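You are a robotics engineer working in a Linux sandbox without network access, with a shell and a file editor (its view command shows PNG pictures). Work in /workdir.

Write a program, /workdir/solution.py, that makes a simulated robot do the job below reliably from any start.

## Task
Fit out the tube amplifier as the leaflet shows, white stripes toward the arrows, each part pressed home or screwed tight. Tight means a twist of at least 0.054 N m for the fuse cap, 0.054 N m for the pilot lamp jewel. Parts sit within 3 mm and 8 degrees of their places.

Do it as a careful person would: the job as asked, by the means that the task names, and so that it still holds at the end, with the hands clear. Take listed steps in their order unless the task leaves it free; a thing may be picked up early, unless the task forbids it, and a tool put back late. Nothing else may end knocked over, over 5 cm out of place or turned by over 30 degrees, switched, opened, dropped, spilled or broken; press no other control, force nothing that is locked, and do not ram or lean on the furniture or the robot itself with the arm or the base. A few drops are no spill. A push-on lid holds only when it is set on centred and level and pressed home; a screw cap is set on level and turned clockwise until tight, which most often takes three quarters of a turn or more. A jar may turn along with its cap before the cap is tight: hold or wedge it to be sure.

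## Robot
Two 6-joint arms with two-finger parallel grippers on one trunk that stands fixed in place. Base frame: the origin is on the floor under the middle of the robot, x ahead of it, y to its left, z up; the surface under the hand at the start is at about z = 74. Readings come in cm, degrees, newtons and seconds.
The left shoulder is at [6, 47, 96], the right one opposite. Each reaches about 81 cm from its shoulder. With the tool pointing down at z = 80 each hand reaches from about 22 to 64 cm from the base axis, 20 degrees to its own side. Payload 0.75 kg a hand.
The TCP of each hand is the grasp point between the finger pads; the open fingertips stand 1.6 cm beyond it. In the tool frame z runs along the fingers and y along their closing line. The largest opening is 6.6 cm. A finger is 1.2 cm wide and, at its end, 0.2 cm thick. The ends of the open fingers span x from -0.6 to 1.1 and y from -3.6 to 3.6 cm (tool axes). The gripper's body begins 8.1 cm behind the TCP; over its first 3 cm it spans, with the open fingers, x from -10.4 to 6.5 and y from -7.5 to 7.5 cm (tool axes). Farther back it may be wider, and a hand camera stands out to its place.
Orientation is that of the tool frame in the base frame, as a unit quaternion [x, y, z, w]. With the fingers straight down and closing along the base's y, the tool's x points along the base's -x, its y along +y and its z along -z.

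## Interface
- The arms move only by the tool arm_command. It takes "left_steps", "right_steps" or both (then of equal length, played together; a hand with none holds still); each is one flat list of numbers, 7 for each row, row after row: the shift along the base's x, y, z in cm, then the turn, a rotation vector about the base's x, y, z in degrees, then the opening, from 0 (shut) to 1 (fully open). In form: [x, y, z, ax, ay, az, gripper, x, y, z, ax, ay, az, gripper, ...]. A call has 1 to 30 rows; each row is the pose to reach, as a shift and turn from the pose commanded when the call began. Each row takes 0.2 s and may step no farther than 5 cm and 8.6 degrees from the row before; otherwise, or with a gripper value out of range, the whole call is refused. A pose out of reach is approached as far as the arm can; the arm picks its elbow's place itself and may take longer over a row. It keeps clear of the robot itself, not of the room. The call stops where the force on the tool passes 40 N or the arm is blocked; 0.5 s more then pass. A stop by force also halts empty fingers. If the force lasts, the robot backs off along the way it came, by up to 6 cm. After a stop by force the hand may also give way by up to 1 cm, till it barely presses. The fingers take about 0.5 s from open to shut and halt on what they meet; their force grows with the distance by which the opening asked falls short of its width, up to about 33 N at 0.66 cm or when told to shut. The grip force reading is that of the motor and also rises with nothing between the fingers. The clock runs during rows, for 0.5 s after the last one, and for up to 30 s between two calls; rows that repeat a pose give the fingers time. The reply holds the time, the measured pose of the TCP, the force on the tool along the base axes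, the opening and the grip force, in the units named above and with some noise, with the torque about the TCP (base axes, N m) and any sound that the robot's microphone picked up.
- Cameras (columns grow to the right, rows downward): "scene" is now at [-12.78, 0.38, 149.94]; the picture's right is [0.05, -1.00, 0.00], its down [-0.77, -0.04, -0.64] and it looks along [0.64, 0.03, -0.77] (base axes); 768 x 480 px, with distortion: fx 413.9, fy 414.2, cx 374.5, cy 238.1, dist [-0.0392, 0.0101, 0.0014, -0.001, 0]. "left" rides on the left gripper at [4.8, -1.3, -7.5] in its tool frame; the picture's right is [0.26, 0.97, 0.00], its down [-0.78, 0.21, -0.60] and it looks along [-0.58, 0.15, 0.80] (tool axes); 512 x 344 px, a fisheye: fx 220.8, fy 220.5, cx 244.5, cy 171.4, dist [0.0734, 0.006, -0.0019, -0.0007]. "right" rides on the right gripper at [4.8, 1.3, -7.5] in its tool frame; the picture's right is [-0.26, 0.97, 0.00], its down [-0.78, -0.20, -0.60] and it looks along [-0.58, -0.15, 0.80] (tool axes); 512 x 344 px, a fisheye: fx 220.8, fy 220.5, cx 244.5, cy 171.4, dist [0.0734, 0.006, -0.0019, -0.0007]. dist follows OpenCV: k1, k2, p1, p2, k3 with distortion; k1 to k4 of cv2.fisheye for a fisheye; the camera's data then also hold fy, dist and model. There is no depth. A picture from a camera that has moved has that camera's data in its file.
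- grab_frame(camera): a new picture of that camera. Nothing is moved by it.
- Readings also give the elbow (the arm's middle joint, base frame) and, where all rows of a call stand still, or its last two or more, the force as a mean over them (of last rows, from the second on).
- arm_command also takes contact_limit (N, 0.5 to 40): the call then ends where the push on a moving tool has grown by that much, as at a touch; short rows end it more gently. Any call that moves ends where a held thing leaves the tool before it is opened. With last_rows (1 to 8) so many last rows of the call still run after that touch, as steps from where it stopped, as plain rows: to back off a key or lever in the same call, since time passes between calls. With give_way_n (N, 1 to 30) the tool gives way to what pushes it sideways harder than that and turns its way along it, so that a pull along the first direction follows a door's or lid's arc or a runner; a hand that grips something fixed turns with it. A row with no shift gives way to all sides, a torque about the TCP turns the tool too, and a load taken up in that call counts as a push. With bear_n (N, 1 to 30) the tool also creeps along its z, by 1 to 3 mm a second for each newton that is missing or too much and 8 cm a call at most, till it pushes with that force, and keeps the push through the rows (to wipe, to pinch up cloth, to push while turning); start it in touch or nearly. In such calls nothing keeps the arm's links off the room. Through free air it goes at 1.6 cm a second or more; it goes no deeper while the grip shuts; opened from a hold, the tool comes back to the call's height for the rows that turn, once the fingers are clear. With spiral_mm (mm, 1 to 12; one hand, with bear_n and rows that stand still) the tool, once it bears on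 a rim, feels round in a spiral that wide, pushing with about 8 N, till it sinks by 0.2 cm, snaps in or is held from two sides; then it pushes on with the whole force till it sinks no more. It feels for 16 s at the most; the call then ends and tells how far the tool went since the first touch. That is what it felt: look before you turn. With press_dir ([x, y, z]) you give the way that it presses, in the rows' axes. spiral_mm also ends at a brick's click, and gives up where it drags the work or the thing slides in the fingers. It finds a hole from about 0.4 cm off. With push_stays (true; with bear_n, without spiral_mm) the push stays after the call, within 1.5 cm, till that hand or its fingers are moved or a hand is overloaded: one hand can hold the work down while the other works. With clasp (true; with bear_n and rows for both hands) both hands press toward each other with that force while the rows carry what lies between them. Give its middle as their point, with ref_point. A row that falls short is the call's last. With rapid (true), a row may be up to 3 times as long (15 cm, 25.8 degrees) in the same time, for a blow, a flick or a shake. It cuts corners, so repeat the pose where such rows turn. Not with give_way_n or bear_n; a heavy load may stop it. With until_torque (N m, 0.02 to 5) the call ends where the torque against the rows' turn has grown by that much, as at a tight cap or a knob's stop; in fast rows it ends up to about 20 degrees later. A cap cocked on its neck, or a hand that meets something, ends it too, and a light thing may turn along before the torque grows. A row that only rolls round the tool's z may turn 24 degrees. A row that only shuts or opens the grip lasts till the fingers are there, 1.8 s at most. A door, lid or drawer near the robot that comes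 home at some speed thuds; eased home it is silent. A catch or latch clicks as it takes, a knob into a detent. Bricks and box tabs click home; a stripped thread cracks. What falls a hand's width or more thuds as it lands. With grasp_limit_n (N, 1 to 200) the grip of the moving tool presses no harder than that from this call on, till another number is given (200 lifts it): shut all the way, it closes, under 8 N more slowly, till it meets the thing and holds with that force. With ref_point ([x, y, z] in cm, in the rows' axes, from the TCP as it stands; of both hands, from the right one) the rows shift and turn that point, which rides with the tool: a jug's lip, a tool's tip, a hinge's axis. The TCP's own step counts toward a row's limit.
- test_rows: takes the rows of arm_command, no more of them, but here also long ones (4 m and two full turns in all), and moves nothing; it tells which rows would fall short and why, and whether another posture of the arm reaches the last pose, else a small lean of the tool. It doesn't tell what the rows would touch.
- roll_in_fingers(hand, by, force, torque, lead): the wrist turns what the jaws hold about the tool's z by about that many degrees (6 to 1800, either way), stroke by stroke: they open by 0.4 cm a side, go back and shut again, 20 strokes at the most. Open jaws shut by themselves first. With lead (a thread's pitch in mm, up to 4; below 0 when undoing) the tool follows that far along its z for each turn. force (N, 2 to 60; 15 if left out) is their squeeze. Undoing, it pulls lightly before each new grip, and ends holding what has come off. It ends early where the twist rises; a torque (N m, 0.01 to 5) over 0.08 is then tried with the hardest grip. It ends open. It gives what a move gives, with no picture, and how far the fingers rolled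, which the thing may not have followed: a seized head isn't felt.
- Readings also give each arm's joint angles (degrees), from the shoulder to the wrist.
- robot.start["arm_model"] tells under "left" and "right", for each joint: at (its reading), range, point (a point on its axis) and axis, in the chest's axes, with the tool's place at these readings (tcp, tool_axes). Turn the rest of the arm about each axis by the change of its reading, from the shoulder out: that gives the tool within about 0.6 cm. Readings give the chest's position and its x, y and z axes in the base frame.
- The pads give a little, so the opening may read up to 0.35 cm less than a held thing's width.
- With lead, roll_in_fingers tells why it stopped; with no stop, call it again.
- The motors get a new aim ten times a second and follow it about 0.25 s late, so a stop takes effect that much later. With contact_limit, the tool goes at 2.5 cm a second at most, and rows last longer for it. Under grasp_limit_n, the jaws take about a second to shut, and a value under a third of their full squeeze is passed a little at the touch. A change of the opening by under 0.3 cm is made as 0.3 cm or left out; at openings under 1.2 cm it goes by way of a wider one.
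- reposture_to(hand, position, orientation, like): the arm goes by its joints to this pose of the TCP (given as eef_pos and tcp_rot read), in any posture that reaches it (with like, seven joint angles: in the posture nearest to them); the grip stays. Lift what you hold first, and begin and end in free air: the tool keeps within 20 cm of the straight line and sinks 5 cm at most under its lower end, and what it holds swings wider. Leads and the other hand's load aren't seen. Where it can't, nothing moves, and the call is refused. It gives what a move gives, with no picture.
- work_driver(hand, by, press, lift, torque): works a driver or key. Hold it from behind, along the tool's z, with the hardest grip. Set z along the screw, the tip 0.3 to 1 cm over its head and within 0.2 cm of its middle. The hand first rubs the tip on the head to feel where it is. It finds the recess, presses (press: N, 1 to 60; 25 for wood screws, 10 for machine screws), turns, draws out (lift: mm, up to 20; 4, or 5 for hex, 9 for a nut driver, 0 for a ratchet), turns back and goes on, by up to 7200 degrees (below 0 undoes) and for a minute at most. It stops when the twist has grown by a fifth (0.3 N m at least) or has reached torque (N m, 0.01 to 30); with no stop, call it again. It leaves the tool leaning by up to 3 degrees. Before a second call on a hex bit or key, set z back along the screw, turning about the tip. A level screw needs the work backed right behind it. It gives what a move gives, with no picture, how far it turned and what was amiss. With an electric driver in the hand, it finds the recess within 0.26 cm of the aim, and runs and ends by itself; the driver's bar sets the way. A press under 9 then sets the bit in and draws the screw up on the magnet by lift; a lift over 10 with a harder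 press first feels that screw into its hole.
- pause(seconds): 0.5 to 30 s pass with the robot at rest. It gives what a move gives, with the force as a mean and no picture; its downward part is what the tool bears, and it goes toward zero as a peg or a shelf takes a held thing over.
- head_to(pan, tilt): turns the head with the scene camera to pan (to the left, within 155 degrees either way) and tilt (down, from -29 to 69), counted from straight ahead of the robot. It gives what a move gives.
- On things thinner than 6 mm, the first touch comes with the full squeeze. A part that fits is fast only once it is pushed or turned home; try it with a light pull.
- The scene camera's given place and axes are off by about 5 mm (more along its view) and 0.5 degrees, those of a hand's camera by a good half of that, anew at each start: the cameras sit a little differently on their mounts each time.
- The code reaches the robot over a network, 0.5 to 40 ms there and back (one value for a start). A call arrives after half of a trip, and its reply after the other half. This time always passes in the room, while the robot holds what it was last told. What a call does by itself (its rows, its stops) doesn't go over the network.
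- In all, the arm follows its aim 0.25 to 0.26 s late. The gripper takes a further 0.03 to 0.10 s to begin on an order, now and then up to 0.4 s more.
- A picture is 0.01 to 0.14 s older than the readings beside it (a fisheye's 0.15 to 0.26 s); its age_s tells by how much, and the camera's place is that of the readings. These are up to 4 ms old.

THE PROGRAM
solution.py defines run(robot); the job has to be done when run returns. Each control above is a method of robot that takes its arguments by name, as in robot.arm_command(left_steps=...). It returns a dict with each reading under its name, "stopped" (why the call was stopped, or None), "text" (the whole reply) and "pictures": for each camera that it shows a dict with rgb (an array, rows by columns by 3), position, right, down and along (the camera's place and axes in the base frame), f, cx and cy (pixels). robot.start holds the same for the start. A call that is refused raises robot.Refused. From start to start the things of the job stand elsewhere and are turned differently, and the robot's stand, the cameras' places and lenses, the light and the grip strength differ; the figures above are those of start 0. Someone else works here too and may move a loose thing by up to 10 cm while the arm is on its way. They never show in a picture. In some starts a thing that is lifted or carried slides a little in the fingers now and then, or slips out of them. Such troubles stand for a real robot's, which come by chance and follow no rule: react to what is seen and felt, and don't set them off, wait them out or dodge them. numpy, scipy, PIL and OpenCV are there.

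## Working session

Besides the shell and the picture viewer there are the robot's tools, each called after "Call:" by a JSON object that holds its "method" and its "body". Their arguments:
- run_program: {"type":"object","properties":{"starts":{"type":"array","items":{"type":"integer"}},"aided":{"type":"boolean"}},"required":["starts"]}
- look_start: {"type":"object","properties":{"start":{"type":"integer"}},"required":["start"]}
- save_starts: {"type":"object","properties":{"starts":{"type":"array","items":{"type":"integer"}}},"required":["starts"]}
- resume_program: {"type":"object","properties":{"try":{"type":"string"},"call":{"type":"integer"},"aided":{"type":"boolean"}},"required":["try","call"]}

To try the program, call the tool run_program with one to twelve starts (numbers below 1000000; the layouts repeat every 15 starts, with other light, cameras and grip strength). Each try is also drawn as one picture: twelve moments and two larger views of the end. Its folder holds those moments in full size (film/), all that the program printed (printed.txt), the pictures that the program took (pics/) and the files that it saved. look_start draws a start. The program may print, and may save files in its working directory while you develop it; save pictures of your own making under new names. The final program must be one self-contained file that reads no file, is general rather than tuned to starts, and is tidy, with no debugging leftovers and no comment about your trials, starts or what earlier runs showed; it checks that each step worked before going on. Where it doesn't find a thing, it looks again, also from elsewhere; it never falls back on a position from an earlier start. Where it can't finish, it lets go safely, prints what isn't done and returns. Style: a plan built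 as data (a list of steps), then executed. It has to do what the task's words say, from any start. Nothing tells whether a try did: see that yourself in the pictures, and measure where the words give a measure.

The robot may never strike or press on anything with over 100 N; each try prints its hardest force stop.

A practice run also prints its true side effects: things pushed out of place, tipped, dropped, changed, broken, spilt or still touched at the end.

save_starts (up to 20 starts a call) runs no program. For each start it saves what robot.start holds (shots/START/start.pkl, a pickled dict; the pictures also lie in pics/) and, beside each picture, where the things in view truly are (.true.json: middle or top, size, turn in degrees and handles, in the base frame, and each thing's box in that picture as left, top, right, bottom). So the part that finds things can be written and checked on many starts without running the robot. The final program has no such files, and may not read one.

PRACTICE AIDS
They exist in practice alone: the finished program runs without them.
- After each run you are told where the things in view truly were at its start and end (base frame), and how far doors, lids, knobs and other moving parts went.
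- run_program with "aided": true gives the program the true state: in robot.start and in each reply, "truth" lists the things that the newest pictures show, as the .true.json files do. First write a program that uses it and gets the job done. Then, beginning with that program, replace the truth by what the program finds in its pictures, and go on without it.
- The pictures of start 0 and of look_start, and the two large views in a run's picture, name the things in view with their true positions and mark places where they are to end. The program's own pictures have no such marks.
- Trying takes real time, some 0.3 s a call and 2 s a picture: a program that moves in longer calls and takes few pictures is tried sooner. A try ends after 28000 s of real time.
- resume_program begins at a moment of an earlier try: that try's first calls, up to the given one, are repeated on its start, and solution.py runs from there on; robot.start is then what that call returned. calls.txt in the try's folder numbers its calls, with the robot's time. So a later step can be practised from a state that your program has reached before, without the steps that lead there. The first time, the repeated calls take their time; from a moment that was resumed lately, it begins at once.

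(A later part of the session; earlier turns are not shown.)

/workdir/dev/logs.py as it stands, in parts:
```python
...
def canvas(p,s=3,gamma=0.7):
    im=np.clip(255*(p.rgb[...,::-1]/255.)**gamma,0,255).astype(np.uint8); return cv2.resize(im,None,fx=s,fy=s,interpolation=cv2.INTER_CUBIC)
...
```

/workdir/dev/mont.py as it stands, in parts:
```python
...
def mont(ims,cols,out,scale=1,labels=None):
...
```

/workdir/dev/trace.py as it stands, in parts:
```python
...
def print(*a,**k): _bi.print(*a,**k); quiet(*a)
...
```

View /workdir/v/a.png

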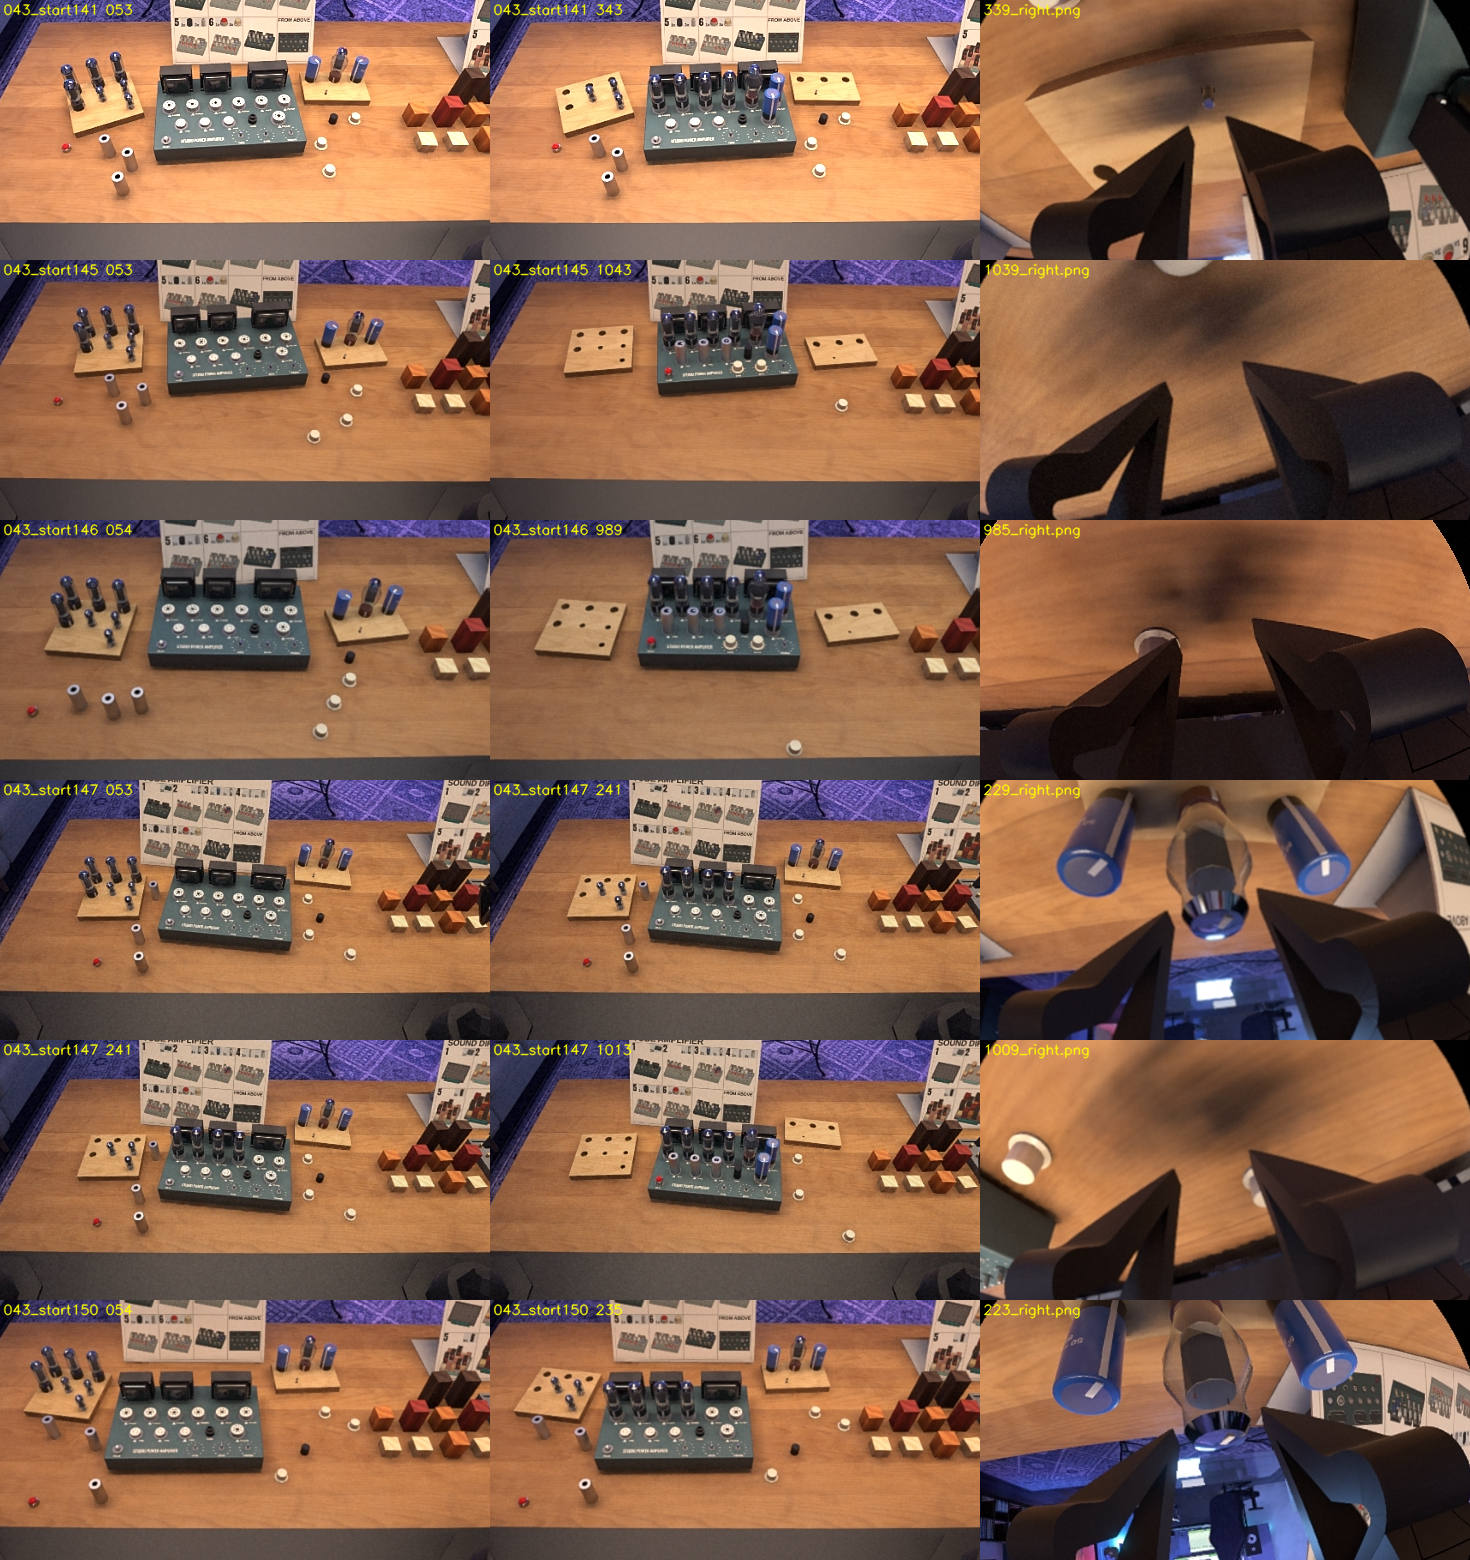

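```bash
cd /workdir && cat > dev/t55.py <<'EOF'
import sys,glob,os,itertools
for d in sorted(glob.glob('/workdir/runs/'+sys.argv[1]+'_*')):
    calls=[int(l.split()[0]) for l in open(d+'/calls.txt') if 'grab_frame' in l]
    pics=sorted((int(os.path.basename(f).split('_')[0]),os.path.basename(f).split('_')[1][0]) for f in glob.glob(d+'/pics/*.png'))
    pics=[p for p in pics if p[0]>0]; assert len(pics)==len(calls)
    seq=[(c,s) for c,(n,s) in zip(calls,pics) if s!='s']
    print(os.path.basename(d),[(k,g[0][0],len(g)) for k,g in ((k,list(g)) for k,g in itertools.groupby(seq,key=lambda e:e[1]))][2:])
EOF
python3 dev/t55.py 043
cat > dev/probe.py <<'EOF'
import numpy as np
def run(robot):
    T=robot.grab_frame(camera="scene")["truth"]
    c=[t for t in T if "chassis" in t["name"]][0]; a=np.radians(c["yaw"]); R=np.array([[np.cos(a),np.sin(a)],[-np.sin(a),np.cos(a)]])
    for t in T:
        if "preamp" in t["name"] or "glass fuse" in t["name"]:
            print(t["name"],(R@(np.array(t["centre"][:2])-c["centre"][:2])).round(2),t["foot_top_z"],"yaw",t["yaw"]-c["yaw"],"tilt",t["tilt"])
EOF
```

```text
043_start140 [('l', 44, 31), ('r', 190, 31), ('l', 357, 21), ('r', 453, 5), ('l', 613, 21), ('r', 884, 15)]
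043_start141 [('l', 44, 26), ('r', 175, 28), ('l', 341, 27), ('r', 458, 6), ('l', 626, 24), ('r', 899, 15)]
043_start142 [('l', 44, 25), ('r', 178, 27), ('l', 327, 24), ('r', 433, 5), ('l', 614, 20), ('r', 859, 15)]
043_start143 [('l', 44, 27), ('r', 184, 31), ('l', 366, 26), ('r', 492, 5), ('l', 676, 20), ('r', 916, 15)]
043_start144 [('l', 44, 25), ('r', 180, 31), ('l', 350, 26), ('r', 468, 6), ('l', 718, 22), ('r', 970, 16)]
043_start145 [('l', 44, 26), ('r', 174, 28), ('l', 321, 25), ('r', 430, 5), ('l', 644, 23), ('r', 909, 16)]
043_start146 [('l', 44, 29), ('r', 178, 29), ('l', 333, 24), ('r', 438, 5), ('l', 605, 21), ('r', 864, 16)]
043_start147 [('l', 44, 26), ('r', 188, 36), ('l', 384, 23), ('r', 484, 5), ('l', 658, 27), ('r', 946, 16)]
043_start148 [('l', 44, 31), ('r', 201, 29), ('l', 370, 21), ('r', 486, 5), ('l', 665, 22), ('r', 903, 15)]
043_start149 [('l', 44, 32), ('r', 199, 31), ('l', 384, 26), ('r', 501, 5), ('l', 685, 21), ('r', 923, 15)]
043_start150 [('l', 44, 26), ('r', 182, 31), ('l', 348, 22), ('r', 457, 5), ('l', 710, 21), ('r', 952, 15)]
043_start152 [('l', 44, 26), ('r', 178, 30), ('l', 381, 21), ('r', 487, 5), ('l', 857, 20), ('r', 1115, 15)]
```

```bash
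cd /workdir && cp dev/probe.py solution.py
```

```text
(no output)
```

Call:
{"method": "resume_program", "body": {"try": "043_start140", "call": 453, "aided": true}}

```text
start 140: the program ran to its end; ended at 718 s after 1 calls; force stops 0; side effects: none; picture: runs/044_start140/film.png
truly, at the start (base frame, cm): amplifier chassis middle [51.3, -0.8, 80.1], turned -92.0 degrees; power tube middle [57.3, 43.2, 80.2], turned -35.0 degrees; power tube middle [61.0, 38.0, 80.2], turned -90.0 degrees; power tube middle [64.6, 32.8, 80.2], turned -55.0 degrees; power tube middle [52.4, 39.8, 80.2], turned 0.0 degrees; rectifier tube middle [64.4, -34.6, 81.0], turned -109.0 degrees; plug-in capacitor middle [63.6, -27.9, 79.2], turned -54.0 degrees; plug-in capacitor middle [65.0, -40.8, 79.2], turned -134.0 degrees; preamp tube middle [56.1, 34.6, 78.3], turned -75.0 degrees; tube shield middle [38.0, 22.9, 77.1], turned -98.0 degrees; control knob middle [31.4, -23.4, 75.0], turned -125.0 degrees; preamp tube middle [59.7, 29.3, 78.3], turned -15.0 degrees; tube shield middle [37.3, 28.4, 77.1], turned -115.0 degrees; control knob middle [39.8, -31.1, 75.0], turned -86.0 degrees; preamp tube middle [55.2, 26.1, 78.3], turned -45.0 degrees; tube shield middle [28.3, 23.1, 77.1], turned -84.0 degrees
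truly, at the end (base frame, cm): amplifier chassis middle [51.3, -0.8, 80.1], turned -92.0 degrees; power tube middle [52.4, 7.9, 85.3], turned -91.0 degrees; power tube middle [52.1, -3.7, 85.3], turned -92.0 degrees; power tube middle [52.2, 2.1, 85.3], turned -90.0 degrees; power tube middle [52.6, 13.6, 85.3], turned -93.0 degrees; rectifier tube middle [51.9, -9.5, 86.0], turned -93.0 degrees; plug-in capacitor middle [46.4, -12.9, 84.3], turned -92.0 degrees; plug-in capacitor middle [51.8, -15.3, 84.3], turned -91.0 degrees; preamp tube middle [46.9, 5.1, 82.7], turned -91.0 degrees; tube shield middle [38.0, 22.9, 77.1], turned -98.0 degrees; control knob middle [31.4, -23.4, 75.0], turned -125.0 degrees; preamp tube middle [46.7, -0.7, 82.7], turned -91.0 degrees; tube shield middle [37.3, 28.4, 77.1], turned -115.0 degrees; control knob middle [39.8, -31.1, 75.0], turned -86.0 degrees; preamp tube middle [47.1, 10.9, 82.7], turned -91.0 degrees; tube shield middle [28.3, 23.1, 77.1], turned -84.0 degrees
preamp tube [-5.74 -4.6 ] [79.9, 85.5] yaw 1.0 tilt 0
preamp tube [ 0.06 -4.6 ] [79.9, 85.5] yaw 1.0 tilt 0
preamp tube [-11.55  -4.61] [79.9, 85.5] yaw 1.0 tilt 0
```

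```bash
cd /workdir && cmp solution.py dev/probe.py && echo probe in place
```

```text
probe in place
```

Call:
{"method": "resume_program", "body": {"try": "043_start141", "call": 458, "aided": true}}

```text
start 141: the program ran to its end; ended at 734 s after 1 calls; force stops 0; side effects: none; picture: runs/045_start141/film.png
truly, at the start (base frame, cm): amplifier chassis middle [49.9, -1.2, 80.1], turned -86.0 degrees; glass fuse middle [58.1, -28.3, 76.0], turned -91.0 degrees; power tube middle [59.1, 40.5, 80.2], turned -47.0 degrees; power tube middle [61.5, 34.6, 80.2], turned -102.0 degrees; power tube middle [64.0, 28.7, 80.2], turned -67.0 degrees; power tube middle [53.5, 38.2, 80.2], turned -12.0 degrees; rectifier tube middle [63.8, -31.8, 81.0], turned -116.0 degrees; plug-in capacitor middle [63.9, -25.0, 79.2], turned -61.0 degrees; plug-in capacitor middle [63.7, -38.0, 79.2], turned -141.0 degrees; preamp tube middle [56.0, 32.3, 78.3], turned -87.0 degrees; tube shield middle [36.1, 21.7, 77.1], turned -81.0 degrees; control knob middle [42.3, -24.6, 75.0], turned -105.0 degrees; preamp tube middle [58.4, 26.4, 78.3], turned -27.0 degrees; tube shield middle [40.0, 27.7, 77.1], turned -119.0 degrees; control knob middle [50.3, -34.9, 75.0], turned -113.0 degrees; preamp tube middle [53.3, 24.3, 78.3], turned -57.0 degrees
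truly, at the end (base frame, cm): amplifier chassis middle [49.9, -1.2, 80.1], turned -86.0 degrees; glass fuse middle [45.6, -7.3, 81.2], turned -11.0 degrees; power tube middle [50.1, 7.5, 85.3], turned -85.0 degrees; power tube middle [50.9, -4.0, 85.3], turned -86.0 degrees; power tube middle [50.5, 1.8, 85.3], turned -86.0 degrees; power tube middle [49.7, 13.3, 85.3], turned -85.0 degrees; rectifier tube middle [51.3, -9.8, 86.0], turned -86.0 degrees; plug-in capacitor middle [46.3, -13.7, 84.3], turned -86.0 degrees; plug-in capacitor middle [51.6, -15.6, 84.3], turned -86.0 degrees; preamp tube middle [44.9, 4.3, 82.7], turned -87.0 degrees; tube shield middle [36.1, 21.7, 77.1], turned -81.0 degrees; control knob middle [42.3, -24.6, 75.0], turned -105.0 degrees; preamp tube middle [44.5, 10.1, 82.7], turned -88.0 degrees; tube shield middle [40.0, 27.7, 77.1], turned -119.0 degrees; control knob middle [50.3, -34.9, 75.0], turned -113.0 degrees; preamp tube middle [45.3, -1.5, 82.7], turned -86.0 degrees
glass fuse [ 5.79 -4.72] [79.6, 82.8] yaw 75.0 tilt 0
preamp tube [-5.84 -4.6 ] [79.9, 85.5] yaw -1.0 tilt 0
preamp tube [-11.65  -4.6 ] [79.9, 85.5] yaw -2.0 tilt 0
preamp tube [-0.02 -4.61] [79.9, 85.5] yaw 0.0 tilt 0
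```

Call:
{"method": "resume_program", "body": {"try": "043_start142", "call": 433, "aided": true}}

```text
start 142: the program ran to its end; ended at 704 s after 1 calls; force stops 0; side effects: none; picture: runs/046_start142/film.png
truly, at the start (base frame, cm): amplifier chassis middle [49.9, -0.5, 80.1], turned -90.0 degrees; power tube middle [64.6, 40.2, 80.2], turned -57.0 degrees; power tube middle [66.0, 33.9, 80.2], turned -112.0 degrees; power tube middle [67.4, 27.7, 80.2], turned -77.0 degrees; power tube middle [58.7, 38.8, 80.2], turned -22.0 degrees; rectifier tube middle [62.0, -35.3, 81.0], turned -110.0 degrees; plug-in capacitor middle [61.4, -28.5, 79.2], turned -55.0 degrees; plug-in capacitor middle [62.5, -41.4, 79.2], turned -135.0 degrees; preamp tube middle [60.2, 32.6, 78.3], turned -97.0 degrees; tube shield middle [38.2, 21.9, 77.1], turned -101.0 degrees; control knob middle [48.1, -22.3, 75.0], turned -109.0 degrees; preamp tube middle [61.6, 26.4, 78.3], turned -37.0 degrees; tube shield middle [39.2, 26.7, 77.1], turned -86.0 degrees; control knob middle [32.8, -19.8, 75.0], turned -81.0 degrees; preamp tube middle [56.1, 25.1, 78.3], turned -67.0 degrees; tube shield middle [46.3, 34.9, 77.1], turned -56.0 degrees
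truly, at the end (base frame, cm): amplifier chassis middle [49.9, -0.5, 80.1], turned -90.0 degrees; power tube middle [50.7, 2.4, 85.3], turned -91.0 degrees; power tube middle [50.6, -3.4, 85.3], turned -93.0 degrees; power tube middle [50.7, 14.0, 85.3], turned -88.0 degrees; power tube middle [50.7, 8.2, 85.3], turned -90.0 degrees; rectifier tube middle [50.6, -9.2, 86.0], turned -91.0 degrees; plug-in capacitor middle [45.2, -12.7, 84.3], turned -91.0 degrees; plug-in capacitor middle [50.6, -15.0, 84.3], turned -91.0 degrees; preamp tube middle [45.3, -0.5, 82.7], turned -91.0 degrees; tube shield middle [38.2, 21.9, 77.1], turned -101.0 degrees; control knob middle [48.1, -22.3, 75.0], turned -109.0 degrees; preamp tube middle [45.3, 11.1, 82.7], turned -90.0 degrees; tube shield middle [39.2, 26.7, 77.1], turned -86.0 degrees; control knob middle [32.8, -19.8, 75.0], turned -81.0 degrees; preamp tube middle [45.3, 5.3, 82.7], turned -89.0 degrees; tube shield middle [46.3, 34.9, 77.1], turned -56.0 degrees
preamp tube [-0.  -4.6] [79.9, 85.5] yaw -1.0 tilt 0
preamp tube [-11.6  -4.6] [79.9, 85.5] yaw 0.0 tilt 0
preamp tube [-5.8 -4.6] [79.9, 85.5] yaw 1.0 tilt 0
```

Call:
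{"method": "resume_program", "body": {"try": "043_start143", "call": 492, "aided": true}}

```text
start 143: the program ran to its end; ended at 761 s after 1 calls; force stops 0; side effects: none; picture: runs/047_start143/film.png
truly, at the start (base frame, cm): amplifier chassis middle [48.9, 0.3, 80.1], turned -88.0 degrees; power tube middle [70.0, 39.1, 80.2], turned -77.0 degrees; power tube middle [69.1, 32.8, 80.2], turned -132.0 degrees; power tube middle [68.3, 26.5, 80.2], turned -97.0 degrees; power tube middle [64.0, 39.9, 80.2], turned -42.0 degrees; rectifier tube middle [62.0, -31.6, 81.0], turned -88.0 degrees; plug-in capacitor middle [58.9, -25.6, 79.2], turned -33.0 degrees; plug-in capacitor middle [64.7, -37.2, 79.2], turned -113.0 degrees; preamp tube middle [63.2, 33.6, 78.3], turned -117.0 degrees; tube shield middle [43.3, 22.1, 77.1], turned -66.0 degrees; control knob middle [38.0, -23.3, 75.0], turned -96.0 degrees; preamp tube middle [62.4, 27.2, 78.3], turned -57.0 degrees; tube shield middle [40.4, 27.5, 77.1], turned -88.0 degrees; control knob middle [43.6, -22.8, 75.0], turned -122.0 degrees; preamp tube middle [56.8, 28.0, 78.3], turned -87.0 degrees; tube shield middle [31.9, 30.4, 77.1], turned -95.0 degrees
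truly, at the end (base frame, cm): amplifier chassis middle [48.9, 0.3, 80.1], turned -88.0 degrees; power tube middle [49.8, -2.6, 85.3], turned -88.0 degrees; power tube middle [49.2, 14.8, 85.3], turned -88.0 degrees; power tube middle [49.4, 9.0, 85.3], turned -88.0 degrees; power tube middle [49.6, 3.2, 85.3], turned -87.0 degrees; rectifier tube middle [50.0, -8.4, 86.0], turned -88.0 degrees; plug-in capacitor middle [44.8, -12.1, 84.3], turned -89.0 degrees; plug-in capacitor middle [50.1, -14.2, 84.3], turned -89.0 degrees; preamp tube middle [44.3, 0.1, 82.7], turned -91.0 degrees; tube shield middle [43.3, 22.1, 77.1], turned -66.0 degrees; control knob middle [38.0, -23.3, 75.0], turned -96.0 degrees; preamp tube middle [43.9, 11.7, 82.7], turned -89.0 degrees; tube shield middle [40.4, 27.5, 77.1], turned -88.0 degrees; control knob middle [43.6, -22.8, 75.0], turned -122.0 degrees; preamp tube middle [44.1, 5.9, 82.7], turned -90.0 degrees; tube shield middle [31.9, 30.4, 77.1], turned -95.0 degrees
preamp tube [ 0.04 -4.6 ] [79.9, 85.5] yaw -3.0 tilt 0
preamp tube [-11.57  -4.6 ] [79.9, 85.5] yaw -1.0 tilt 0
preamp tube [-5.76 -4.6 ] [79.9, 85.5] yaw -2.0 tilt 0
```

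Call:
{"method": "resume_program", "body": {"try": "043_start144", "call": 468, "aided": true}}

```text
start 144: the program ran to its end; ended at 723 s after 1 calls; force stops 0; side effects: none; picture: runs/048_start144/film.png
truly, at the start (base frame, cm): amplifier chassis middle [57.6, -3.0, 80.1], turned -94.0 degrees; power tube middle [59.7, 37.1, 80.2], turned -58.0 degrees; power tube middle [61.0, 30.8, 80.2], turned -113.0 degrees; power tube middle [62.4, 24.6, 80.2], turned -78.0 degrees; power tube middle [53.8, 35.8, 80.2], turned -23.0 degrees; rectifier tube middle [59.7, -36.9, 81.0], turned -105.0 degrees; plug-in capacitor middle [58.5, -30.2, 79.2], turned -50.0 degrees; plug-in capacitor middle [60.8, -43.0, 79.2], turned -130.0 degrees; preamp tube middle [55.2, 29.5, 78.3], turned -98.0 degrees; tube shield middle [31.7, 14.3, 77.1], turned -92.0 degrees; control knob middle [38.2, -15.9, 75.0], turned -92.0 degrees; preamp tube middle [56.5, 23.3, 78.3], turned -38.0 degrees; tube shield middle [38.9, 25.2, 77.1], turned -99.0 degrees; control knob middle [37.8, -24.1, 75.0], turned -114.0 degrees; preamp tube middle [51.1, 22.1, 78.3], turned -68.0 degrees; tube shield middle [32.6, 21.7, 77.1], turned -112.0 degrees
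truly, at the end (base frame, cm): amplifier chassis middle [57.6, -3.0, 80.1], turned -94.0 degrees; power tube middle [59.5, 11.4, 85.3], turned -94.0 degrees; power tube middle [58.6, -0.2, 85.3], turned -95.0 degrees; power tube middle [59.1, 5.6, 85.3], turned -95.0 degrees; power tube middle [58.2, -6.0, 85.3], turned -95.0 degrees; rectifier tube middle [57.7, -11.7, 86.0], turned -95.0 degrees; plug-in capacitor middle [52.0, -14.8, 84.3], turned -96.0 degrees; plug-in capacitor middle [57.3, -17.5, 84.3], turned -95.0 degrees; preamp tube middle [53.9, 8.9, 82.7], turned -96.0 degrees; tube shield middle [31.7, 14.3, 77.1], turned -92.0 degrees; control knob middle [38.2, -15.9, 75.0], turned -92.0 degrees; preamp tube middle [53.0, -2.7, 82.7], turned -94.0 degrees; tube shield middle [38.9, 25.2, 77.1], turned -99.0 degrees; control knob middle [37.8, -24.1, 75.0], turned -114.0 degrees; preamp tube middle [53.5, 3.1, 82.7], turned -96.0 degrees; tube shield middle [32.6, 21.7, 77.1], turned -112.0 degrees
preamp tube [-11.61  -4.52] [79.9, 85.5] yaw -2.0 tilt 0
preamp tube [ 0.02 -4.61] [79.9, 85.5] yaw 0.0 tilt 0
preamp tube [-5.8  -4.52] [79.9, 85.5] yaw -2.0 tilt 0
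```

Call:
{"method": "resume_program", "body": {"try": "043_start145", "call": 430, "aided": true}}

```text
start 145: the program ran to its end; ended at 694 s after 1 calls; force stops 0; side effects: none; picture: runs/049_start145/film.png
truly, at the start (base frame, cm): amplifier chassis middle [58.1, -2.6, 80.1], turned -84.0 degrees; power tube middle [65.5, 39.3, 80.2], turned -63.0 degrees; power tube middle [66.3, 32.9, 80.2], turned -118.0 degrees; power tube middle [67.1, 26.5, 80.2], turned -83.0 degrees; power tube middle [59.6, 38.5, 80.2], turned -28.0 degrees; rectifier tube middle [63.2, -36.2, 81.0], turned -109.0 degrees; plug-in capacitor middle [62.4, -29.4, 79.2], turned -54.0 degrees; plug-in capacitor middle [63.9, -42.3, 79.2], turned -134.0 degrees; preamp tube middle [60.3, 32.2, 78.3], turned -103.0 degrees; tube shield middle [37.4, 23.9, 77.1], turned -57.0 degrees; control knob middle [32.8, -21.5, 75.0], turned -73.0 degrees; preamp tube middle [61.1, 25.8, 78.3], turned -43.0 degrees; tube shield middle [43.0, 19.9, 77.1], turned -73.0 degrees; control knob middle [46.7, -34.9, 75.0], turned -111.0 degrees; preamp tube middle [55.5, 25.1, 78.3], turned -73.0 degrees; tube shield middle [45.8, 28.5, 77.1], turned -88.0 degrees
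truly, at the end (base frame, cm): amplifier chassis middle [58.1, -2.6, 80.1], turned -84.0 degrees; power tube middle [57.4, 11.9, 85.3], turned -84.0 degrees; power tube middle [58.6, 0.4, 85.3], turned -84.0 degrees; power tube middle [58.0, 6.1, 85.3], turned -83.0 degrees; power tube middle [59.1, -5.4, 85.3], turned -83.0 degrees; rectifier tube middle [59.7, -11.2, 86.0], turned -84.0 degrees; plug-in capacitor middle [54.7, -15.2, 84.3], turned -82.0 degrees; plug-in capacitor middle [60.3, -17.0, 84.3], turned -84.0 degrees; preamp tube middle [53.5, -3.1, 82.7], turned -82.0 degrees; tube shield middle [37.4, 23.9, 77.1], turned -57.0 degrees; control knob middle [32.8, -21.5, 75.0], turned -73.0 degrees; preamp tube middle [52.9, 2.7, 82.7], turned -88.0 degrees; tube shield middle [43.0, 19.9, 77.1], turned -73.0 degrees; control knob middle [46.7, -34.9, 75.0], turned -111.0 degrees; preamp tube middle [52.3, 8.5, 82.7], turned -84.0 degrees; tube shield middle [45.8, 28.5, 77.1], turned -88.0 degrees
preamp tube [ 0.02 -4.63] [79.9, 85.5] yaw 2.0 tilt 0
preamp tube [-5.81 -4.62] [79.9, 85.5] yaw -4.0 tilt 0
preamp tube [-11.65  -4.61] [79.9, 85.5] yaw 0.0 tilt 0
```

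Call:
{"method": "resume_program", "body": {"try": "043_start146", "call": 438, "aided": true}}

```text
start 146: the program ran to its end; ended at 702 s after 1 calls; force stops 0; side effects: none; picture: runs/050_start146/film.png
truly, at the start (base frame, cm): amplifier chassis middle [55.0, -2.0, 80.1], turned -91.0 degrees; power tube middle [62.1, 37.1, 80.2], turned -76.0 degrees; power tube middle [61.4, 30.7, 80.2], turned -131.0 degrees; power tube middle [60.8, 24.4, 80.2], turned -96.0 degrees; power tube middle [56.1, 37.7, 80.2], turned -41.0 degrees; rectifier tube middle [59.1, -36.2, 81.0], turned -107.0 degrees; plug-in capacitor middle [58.2, -29.4, 79.2], turned -52.0 degrees; plug-in capacitor middle [59.9, -42.3, 79.2], turned -132.0 degrees; preamp tube middle [55.5, 31.3, 78.3], turned -116.0 degrees; tube shield middle [33.4, 16.8, 77.1], turned -115.0 degrees; control knob middle [34.0, -24.1, 75.0], turned -55.0 degrees; preamp tube middle [54.8, 25.0, 78.3], turned -56.0 degrees; tube shield middle [34.1, 29.9, 77.1], turned -77.0 degrees; control knob middle [27.3, -20.1, 75.0], turned -103.0 degrees; preamp tube middle [49.2, 25.5, 78.3], turned -86.0 degrees; tube shield middle [32.0, 22.4, 77.1], turned -75.0 degrees
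truly, at the end (base frame, cm): amplifier chassis middle [55.0, -2.0, 80.1], turned -91.0 degrees; power tube middle [56.0, 6.6, 85.3], turned -91.0 degrees; power tube middle [55.8, -5.0, 85.3], turned -91.0 degrees; power tube middle [55.9, 0.8, 85.3], turned -92.0 degrees; power tube middle [56.1, 12.4, 85.3], turned -88.0 degrees; rectifier tube middle [55.6, -10.8, 86.0], turned -92.0 degrees; plug-in capacitor middle [50.2, -14.1, 84.3], turned -91.0 degrees; plug-in capacitor middle [55.5, -16.6, 84.3], turned -93.0 degrees; preamp tube middle [50.4, -1.9, 82.7], turned -92.0 degrees; tube shield middle [33.4, 16.8, 77.1], turned -115.0 degrees; control knob middle [34.0, -24.1, 75.0], turned -55.0 degrees; preamp tube middle [50.6, 3.8, 82.7], turned -89.0 degrees; tube shield middle [34.1, 29.9, 77.1], turned -77.0 degrees; control knob middle [27.3, -20.1, 75.0], turned -103.0 degrees; preamp tube middle [50.7, 9.6, 82.7], turned -92.0 degrees; tube shield middle [32.0, 22.4, 77.1], turned -75.0 degrees
preamp tube [-0.02 -4.6 ] [79.9, 85.5] yaw -1.0 tilt 0
preamp tube [-5.72 -4.5 ] [79.9, 85.5] yaw 2.0 tilt 0
preamp tube [-11.52  -4.5 ] [79.9, 85.5] yaw -1.0 tilt 0
```

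Call:
{"method": "resume_program", "body": {"try": "043_start147", "call": 484, "aided": true}}

```text
start 147: the program ran to its end; ended at 764 s after 1 calls; force stops 0; side effects: none; picture: runs/051_start147/film.png
truly, at the start (base frame, cm): amplifier chassis middle [46.8, -1.3, 80.1], turned -96.0 degrees; power tube middle [58.4, 40.6, 80.2], turned -69.0 degrees; power tube middle [58.5, 34.2, 80.2], turned -124.0 degrees; power tube middle [58.7, 27.8, 80.2], turned -89.0 degrees; power tube middle [52.4, 40.5, 80.2], turned -34.0 degrees; rectifier tube middle [65.6, -33.4, 81.0], turned -123.0 degrees; plug-in capacitor middle [66.6, -26.6, 79.2], turned -68.0 degrees; plug-in capacitor middle [64.7, -39.5, 79.2], turned -148.0 degrees; preamp tube middle [52.5, 34.1, 78.3], turned -109.0 degrees; tube shield middle [37.1, 23.4, 77.1], turned -67.0 degrees; control knob middle [52.1, -26.2, 75.0], turned -105.0 degrees; preamp tube middle [52.7, 27.7, 78.3], turned -49.0 degrees; tube shield middle [28.6, 21.1, 77.1], turned -91.0 degrees; control knob middle [38.8, -24.2, 75.0], turned -74.0 degrees; preamp tube middle [47.1, 27.5, 78.3], turned -79.0 degrees; tube shield middle [53.1, 21.2, 77.1], turned -73.0 degrees
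truly, at the end (base frame, cm): amplifier chassis middle [46.8, -1.3, 80.1], turned -96.0 degrees; power tube middle [48.6, 7.3, 85.3], turned -96.0 degrees; power tube middle [47.3, -4.3, 85.3], turned -96.0 degrees; power tube middle [47.9, 1.5, 85.3], turned -98.0 degrees; power tube middle [49.2, 13.0, 85.3], turned -95.0 degrees; rectifier tube middle [46.7, -10.0, 86.0], turned -98.0 degrees; plug-in capacitor middle [40.9, -12.9, 84.3], turned -98.0 degrees; plug-in capacitor middle [46.0, -15.8, 84.3], turned -98.0 degrees; preamp tube middle [42.9, 5.0, 82.7], turned -96.0 degrees; tube shield middle [37.1, 23.4, 77.1], turned -67.0 degrees; control knob middle [52.1, -26.2, 75.0], turned -105.0 degrees; preamp tube middle [42.3, -0.8, 82.7], turned -98.0 degrees; tube shield middle [28.6, 21.1, 77.1], turned -91.0 degrees; control knob middle [38.8, -24.2, 75.0], turned -74.0 degrees; preamp tube middle [43.5, 10.7, 82.7], turned -78.0 degrees; tube shield middle [53.1, 21.2, 77.1], turned -73.0 degrees
preamp tube [-5.86 -4.54] [79.9, 85.5] yaw 0.0 tilt 0
preamp tube [-0.03 -4.53] [79.9, 85.5] yaw -2.0 tilt 0
preamp tube [-11.59  -4.54] [79.9, 85.5] yaw 18.0 tilt 0
```

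Call:
{"method": "resume_program", "body": {"try": "043_start148", "call": 486, "aided": true}}

```text
start 148: the program ran to its end; ended at 760 s after 1 calls; force stops 0; side effects: none; picture: runs/052_start148/film.png
truly, at the start (base frame, cm): amplifier chassis middle [52.2, -1.7, 80.1], turned -87.0 degrees; power tube middle [61.5, 42.1, 80.2], turned -63.0 degrees; power tube middle [62.3, 35.8, 80.2], turned -118.0 degrees; power tube middle [63.1, 29.4, 80.2], turned -83.0 degrees; power tube middle [55.5, 41.4, 80.2], turned -28.0 degrees; rectifier tube middle [65.7, -33.7, 81.0], turned -129.0 degrees; plug-in capacitor middle [67.4, -27.1, 79.2], turned -74.0 degrees; plug-in capacitor middle [64.2, -39.7, 79.2], turned -154.0 degrees; preamp tube middle [56.3, 35.0, 78.3], turned -103.0 degrees; tube shield middle [36.1, 21.0, 77.1], turned -101.0 degrees; control knob middle [34.4, -13.9, 75.0], turned -113.0 degrees; preamp tube middle [57.1, 28.7, 78.3], turned -43.0 degrees; tube shield middle [39.1, 27.5, 77.1], turned -106.0 degrees; control knob middle [50.3, -36.2, 75.0], turned -54.0 degrees; preamp tube middle [51.6, 28.0, 78.3], turned -73.0 degrees; tube shield middle [30.9, 24.5, 77.1], turned -124.0 degrees
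truly, at the end (base frame, cm): amplifier chassis middle [52.2, -1.7, 80.1], turned -87.0 degrees; power tube middle [52.6, 7.0, 85.3], turned -87.0 degrees; power tube middle [53.2, -4.6, 85.3], turned -88.0 degrees; power tube middle [52.9, 1.2, 85.3], turned -88.0 degrees; power tube middle [52.3, 12.8, 85.3], turned -87.0 degrees; rectifier tube middle [53.5, -10.4, 86.0], turned -87.0 degrees; plug-in capacitor middle [48.3, -14.2, 84.3], turned -88.0 degrees; plug-in capacitor middle [53.8, -16.2, 84.3], turned -89.0 degrees; preamp tube middle [47.3, 3.8, 82.7], turned -87.0 degrees; tube shield middle [36.1, 21.0, 77.1], turned -101.0 degrees; control knob middle [34.4, -13.9, 75.0], turned -113.0 degrees; preamp tube middle [47.6, -2.0, 82.7], turned -87.0 degrees; tube shield middle [39.1, 27.5, 77.1], turned -106.0 degrees; control knob middle [50.3, -36.2, 75.0], turned -54.0 degrees; preamp tube middle [47.0, 9.6, 82.7], turned -86.0 degrees; tube shield middle [30.9, 24.5, 77.1], turned -124.0 degrees
preamp tube [-5.75 -4.61] [79.9, 85.5] yaw 0.0 tilt 0
preamp tube [ 0.06 -4.61] [79.9, 85.5] yaw 0.0 tilt 0
preamp tube [-11.56  -4.6 ] [79.9, 85.5] yaw 1.0 tilt 0
```

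Call:
{"method": "resume_program", "body": {"try": "043_start149", "call": 501, "aided": true}}

```text
start 149: the program ran to its end; ended at 771 s after 1 calls; force stops 0; side effects: none; picture: runs/053_start149/film.png
truly, at the start (base frame, cm): amplifier chassis middle [55.9, -2.4, 80.1], turned -86.0 degrees; power tube middle [69.0, 37.8, 80.2], turned -92.0 degrees; power tube middle [66.5, 31.8, 80.2], turned -147.0 degrees; power tube middle [64.1, 25.9, 80.2], turned -112.0 degrees; power tube middle [63.4, 40.0, 80.2], turned -57.0 degrees; rectifier tube middle [65.0, -36.1, 81.0], turned -109.0 degrees; plug-in capacitor middle [64.2, -29.4, 79.2], turned -54.0 degrees; plug-in capacitor middle [65.6, -42.3, 79.2], turned -134.0 degrees; preamp tube middle [61.0, 34.1, 78.3], turned -132.0 degrees; tube shield middle [32.1, 17.9, 77.1], turned -63.0 degrees; control knob middle [35.0, -13.4, 75.0], turned -63.0 degrees; preamp tube middle [58.6, 28.2, 78.3], turned -72.0 degrees; tube shield middle [35.4, 24.5, 77.1], turned -62.0 degrees; control knob middle [33.0, -26.6, 75.0], turned -55.0 degrees; preamp tube middle [53.4, 30.3, 78.3], turned -102.0 degrees; tube shield middle [41.3, 29.8, 77.1], turned -65.0 degrees
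truly, at the end (base frame, cm): amplifier chassis middle [55.9, -2.4, 80.1], turned -86.0 degrees; power tube middle [56.5, 0.6, 85.3], turned -85.0 degrees; power tube middle [55.6, 12.2, 85.3], turned -85.0 degrees; power tube middle [56.0, 6.4, 85.3], turned -84.0 degrees; power tube middle [56.9, -5.2, 85.3], turned -86.0 degrees; rectifier tube middle [57.4, -11.0, 86.0], turned -86.0 degrees; plug-in capacitor middle [57.8, -16.8, 84.3], turned -87.0 degrees; preamp tube middle [51.3, -2.7, 82.7], turned -88.0 degrees; tube shield middle [32.1, 17.9, 77.1], turned -63.0 degrees; control knob middle [35.0, -13.4, 75.0], turned -63.0 degrees; preamp tube middle [50.4, 8.8, 82.7], turned -86.0 degrees; tube shield middle [35.4, 24.5, 77.1], turned -62.0 degrees; control knob middle [33.0, -26.6, 75.0], turned -55.0 degrees; preamp tube middle [50.9, 3.1, 82.7], turned -84.0 degrees; tube shield middle [41.3, 29.8, 77.1], turned -65.0 degrees; control knob middle [30.8, -36.9, 75.0], turned -67.0 degrees
preamp tube [-0.02 -4.61] [79.9, 85.5] yaw -2.0 tilt 0
preamp tube [-11.56  -4.71] [79.9, 85.5] yaw 0.0 tilt 0
preamp tube [-5.84 -4.6 ] [79.9, 85.5] yaw 2.0 tilt 0
```

Call:
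{"method": "resume_program", "body": {"try": "043_start150", "call": 457, "aided": true}}

```text
start 150: the program ran to its end; ended at 732 s after 1 calls; force stops 0; side effects: none; picture: runs/054_start150/film.png
truly, at the start (base frame, cm): amplifier chassis middle [47.4, 8.9, 80.1], turned -89.0 degrees; power tube middle [66.8, 47.5, 80.2], turned -79.0 degrees; power tube middle [65.8, 41.1, 80.2], turned -134.0 degrees; power tube middle [64.9, 34.8, 80.2], turned -99.0 degrees; power tube middle [60.8, 48.4, 80.2], turned -44.0 degrees; rectifier tube middle [69.7, -23.5, 81.0], turned -111.0 degrees; plug-in capacitor middle [69.3, -16.7, 79.2], turned -56.0 degrees; plug-in capacitor middle [70.1, -29.7, 79.2], turned -136.0 degrees; preamp tube middle [59.9, 42.0, 78.3], turned -119.0 degrees; tube shield middle [28.8, 26.9, 77.1], turned -113.0 degrees; control knob middle [34.4, -13.6, 75.0], turned -103.0 degrees; preamp tube middle [58.9, 35.7, 78.3], turned -59.0 degrees; tube shield middle [46.5, 42.5, 77.1], turned -65.0 degrees; control knob middle [53.8, -27.0, 75.0], turned -65.0 degrees; preamp tube middle [53.4, 36.5, 78.3], turned -89.0 degrees; tube shield middle [42.9, 31.2, 77.1], turned -113.0 degrees
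truly, at the end (base frame, cm): amplifier chassis middle [47.4, 8.9, 80.1], turned -89.0 degrees; glass fuse middle [42.9, 3.1, 81.2], turned -85.0 degrees; power tube middle [48.2, 11.8, 85.3], turned -89.0 degrees; power tube middle [48.0, 23.4, 85.3], turned -90.0 degrees; power tube middle [48.1, 17.6, 85.3], turned -89.0 degrees; power tube middle [48.3, 6.0, 85.3], turned -89.0 degrees; rectifier tube middle [48.4, 0.2, 86.0], turned -90.0 degrees; plug-in capacitor middle [42.9, -3.3, 84.3], turned -90.0 degrees; plug-in capacitor middle [48.4, -5.6, 84.3], turned -89.0 degrees; preamp tube middle [42.7, 20.5, 82.7], turned -89.0 degrees; tube shield middle [28.8, 26.9, 77.1], turned -113.0 degrees; control knob middle [34.4, -13.6, 75.0], turned -103.0 degrees; preamp tube middle [42.8, 8.9, 82.7], turned -89.0 degrees; tube shield middle [46.5, 42.5, 77.1], turned -65.0 degrees; control knob middle [53.8, -27.0, 75.0], turned -65.0 degrees; preamp tube middle [42.7, 14.7, 82.7], turned -89.0 degrees
glass fuse [ 5.72 -4.6 ] [79.6, 82.8] yaw 4.0 tilt 0
preamp tube [-11.68  -4.5 ] [79.9, 85.5] yaw 0.0 tilt 0
preamp tube [-0.08 -4.6 ] [79.9, 85.5] yaw 0.0 tilt 0
preamp tube [-5.88 -4.6 ] [79.9, 85.5] yaw 0.0 tilt 0
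```

Call:
{"method": "resume_program", "body": {"try": "043_start152", "call": 487, "aided": true}}

```text
start 152: the program ran to its end; ended at 769 s after 1 calls; force stops 2, the hardest at 40 N; side effects: none; picture: runs/055_start152/film.png
truly, at the start (base frame, cm): amplifier chassis middle [55.7, 9.6, 80.1], turned -84.0 degrees; power tube middle [65.2, 48.9, 80.2], turned -90.0 degrees; power tube middle [63.0, 42.9, 80.2], turned -145.0 degrees; power tube middle [60.8, 36.9, 80.2], turned -110.0 degrees; power tube middle [59.6, 51.0, 80.2], turned -55.0 degrees; rectifier tube middle [67.1, -25.9, 81.0], turned -124.0 degrees; plug-in capacitor middle [68.2, -19.2, 79.2], turned -69.0 degrees; plug-in capacitor middle [66.1, -32.0, 79.2], turned -149.0 degrees; preamp tube middle [57.4, 45.0, 78.3], turned -130.0 degrees; tube shield middle [31.3, 26.9, 77.1], turned -88.0 degrees; control knob middle [29.6, -8.5, 75.0], turned -93.0 degrees; preamp tube middle [55.2, 38.9, 78.3], turned -70.0 degrees; tube shield middle [37.3, 33.5, 77.1], turned -96.0 degrees; control knob middle [28.8, -15.3, 75.0], turned -65.0 degrees; preamp tube middle [49.9, 40.9, 78.3], turned -100.0 degrees; tube shield middle [32.2, 44.4, 77.1], turned -59.0 degrees
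truly, at the end (base frame, cm): amplifier chassis middle [55.7, 9.6, 80.1], turned -84.0 degrees; power tube middle [56.8, 6.8, 85.3], turned -83.0 degrees; power tube middle [55.0, 24.1, 85.3], turned -82.0 degrees; power tube middle [55.6, 18.3, 85.3], turned -83.0 degrees; power tube middle [56.2, 12.6, 85.3], turned -83.0 degrees; rectifier tube middle [57.4, 1.0, 86.0], turned -82.0 degrees; plug-in capacitor middle [52.3, -3.0, 84.3], turned -86.0 degrees; plug-in capacitor middle [57.9, -4.8, 84.3], turned -85.0 degrees; preamp tube middle [50.5, 14.9, 82.7], turned -81.0 degrees; tube shield middle [31.3, 26.9, 77.1], turned -88.0 degrees; control knob middle [29.6, -8.5, 75.0], turned -93.0 degrees; preamp tube middle [51.1, 9.1, 82.7], turned -82.0 degrees; tube shield middle [37.3, 33.5, 77.1], turned -96.0 degrees; control knob middle [28.8, -15.3, 75.0], turned -65.0 degrees; preamp tube middle [49.9, 20.7, 82.7], turned -82.0 degrees; tube shield middle [32.2, 44.4, 77.1], turned -59.0 degrees
preamp tube [-5.81 -4.62] [79.9, 85.5] yaw 3.0 tilt 0
preamp tube [ 0.02 -4.63] [79.9, 85.5] yaw 2.0 tilt 0
preamp tube [-11.65  -4.61] [79.9, 85.5] yaw 2.0 tilt 0
```

```bash
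cd /workdir && cp dev/solution_043.py solution.py && md5sum solution.py
```

```text
42bb6edaf8c5f5d44ce319a1c4043602  solution.py
```

```bash
cd /workdir; cat > dev/t56.py <<'EOF'
from logs import *
d='/workdir/runs/043_start147'
calls=[int(l.split()[0]) for l in open(d+'/calls.txt') if 'grab_frame' in l]
num=lambda f:int(os.path.basename(f).split('_')[0])
pics=[f for f in sorted(glob.glob(d+'/pics/*.png'),key=num) if num(f)>0]
sel=[(c,f) for c,f in zip(calls,pics) if 380<c<484]
print([(c,os.path.basename(f)) for c,f in sel])
sel=sel[-9:]
mont([canvas(NS(rgb=cv2.imread(f)[...,::-1].astype(float)),1,0.75) for c,f in sel],3,'/workdir/v/a.png',labels=[f'{c} {os.path.basename(f)}' for c,f in sel])
EOF
cd dev; python3 t56.py; sed -n '/^def stripe_signs/,/^def /p;/STRIPE_WEIGHTS/,+3p;/^PREAMP/,+5p' ../src/25_parts.py
```

```text
[(384, '429_left.png'), (386, '431_left.png'), (388, '433_left.png'), (390, '435_left.png'), (393, '439_left.png'), (395, '441_left.png'), (397, '443_left.png'), (399, '445_left.png'), (402, '448_left.png'), (405, '451_left.png'), (412, '458_left.png'), (414, '461_left.png'), (429, '476_left.png'), (431, '478_left.png'), (434, '481_left.png'), (440, '488_left.png'), (442, '490_left.png'), (456, '504_left.png'), (458, '506_left.png'), (461, '509_left.png'), (468, '517_left.png'), (470, '519_left.png'), (480, '529_left.png')]
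PREAMP = Kind(
    "preamp tube", [(1.055, 0.7), (1.055, 4.91), (0.82, 5.45), (0, 5.6)],
    [(1.055, 0.7), (0.86, 2.12), (0.86, 4.09), (1.055, 4.91), (0.82, 5.45)],
    [[(0.45, 2.12), (0.45, 4.09)], disc(0.86, 2.12), disc(0.86, 4.09), [(1.055, 4.91), (0.82, 5.45), (0, 5.6)]],
    column(DARK, 0.3, 1.8, (2, 3, 4)), stand=75.5, grips=(3.6,), rim=1.0, home=0.3, clarity=0.52,
    stripe=(1.09, 0.95, 2.05))
STRIPE_WEIGHTS = np.array([7.4, -10.3, -2.4, 2.7, 1.3, -3.6])  # log-odds for each of the signs


def stripe_signs(kind, frame, picture, others):
def stripe_signs(kind, frame, picture, others):
    """What speaks for and against the stripe at each degree round a part, counted from -y; 0 where unseen."""
    radius, low, high = kind.stripe
    angles, heights = np.meshgrid(rad(np.arange(-90, 270)), np.r_[low - 0.4, np.linspace(low, high, 12), high + 0.35])
    points = apply(frame, np.stack([radius * np.cos(angles), radius * np.sin(angles), heights], -1))
    pixels, eye = picture.project(points), apply(inverse(frame), picture.pose[:3, 3])
    seen = (picture.inside(pixels) & ~hidden_by(picture, points, others))[1:-1]
    sight = eye[:2] - radius * np.c_[np.cos(angles[0]), np.sin(angles[0])]
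    facing = np.interp(abs(wrap(np.arctan2(sight[:, 1], sight[:, 0]) - angles[0])), rad([48, 64]), [1, 0])
    whole = np.log(picture.read(pixels, picture.rgb) + 12)
    shade, half = whole[1:-1], np.degrees(STRIPE_WIDTH / 2 / radius)

    def at(values, *shares):
        return np.array([np.roll(values, -round(share * half), axis=1) for share in shares])

    rows = at(seen, -1.3, 0, 1.3).all(axis=0)

    def mean(values):
        return np.einsum("srd...,rd->d...", values, rows / np.maximum(rows.sum(axis=0), 1)) / len(values)

    def unlike(colours, scale):
        return 1 - scale ** 2 / (np.sum((colours - paint) ** 2, axis=-1) + scale ** 2)

    across, along = (np.sum((step * gaussian_filter(shade, (0.8, half / 8, 0), order, mode="nearest")) ** 2, axis=-1)
                     for order, step in (((0, 1, 0), half), ((1, 0, 0), 5.5 * STRIPE_WIDTH / (high - low))))
    total = across + along + 0.09 ** 2
    paint = mean(at(shade, -0.55, 0, 0.55))
    rises = [np.mean(paint - mean(at(shade, share)), axis=-1) for share in (-1.5, 1.5)]
    signs = [2 * mean(at(across / total, -1, 1)), mean(at((across + along) / total, -0.4, 0, 0.4)),
             mean(unlike(at(shade, -0.55, 0, 0.55), 0.08)),
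             2 * unlike(at(whole[[0, -1]], -0.5, 0, 0.5), 0.1).mean(axis=(0, 1)),
             np.tanh(np.minimum(*rises) / 0.6), np.ones(360)]
    return np.array(signs).T * (facing * (rows.sum(axis=0) >= 5))[:, None]


def hidden_by(picture, points, others):
```

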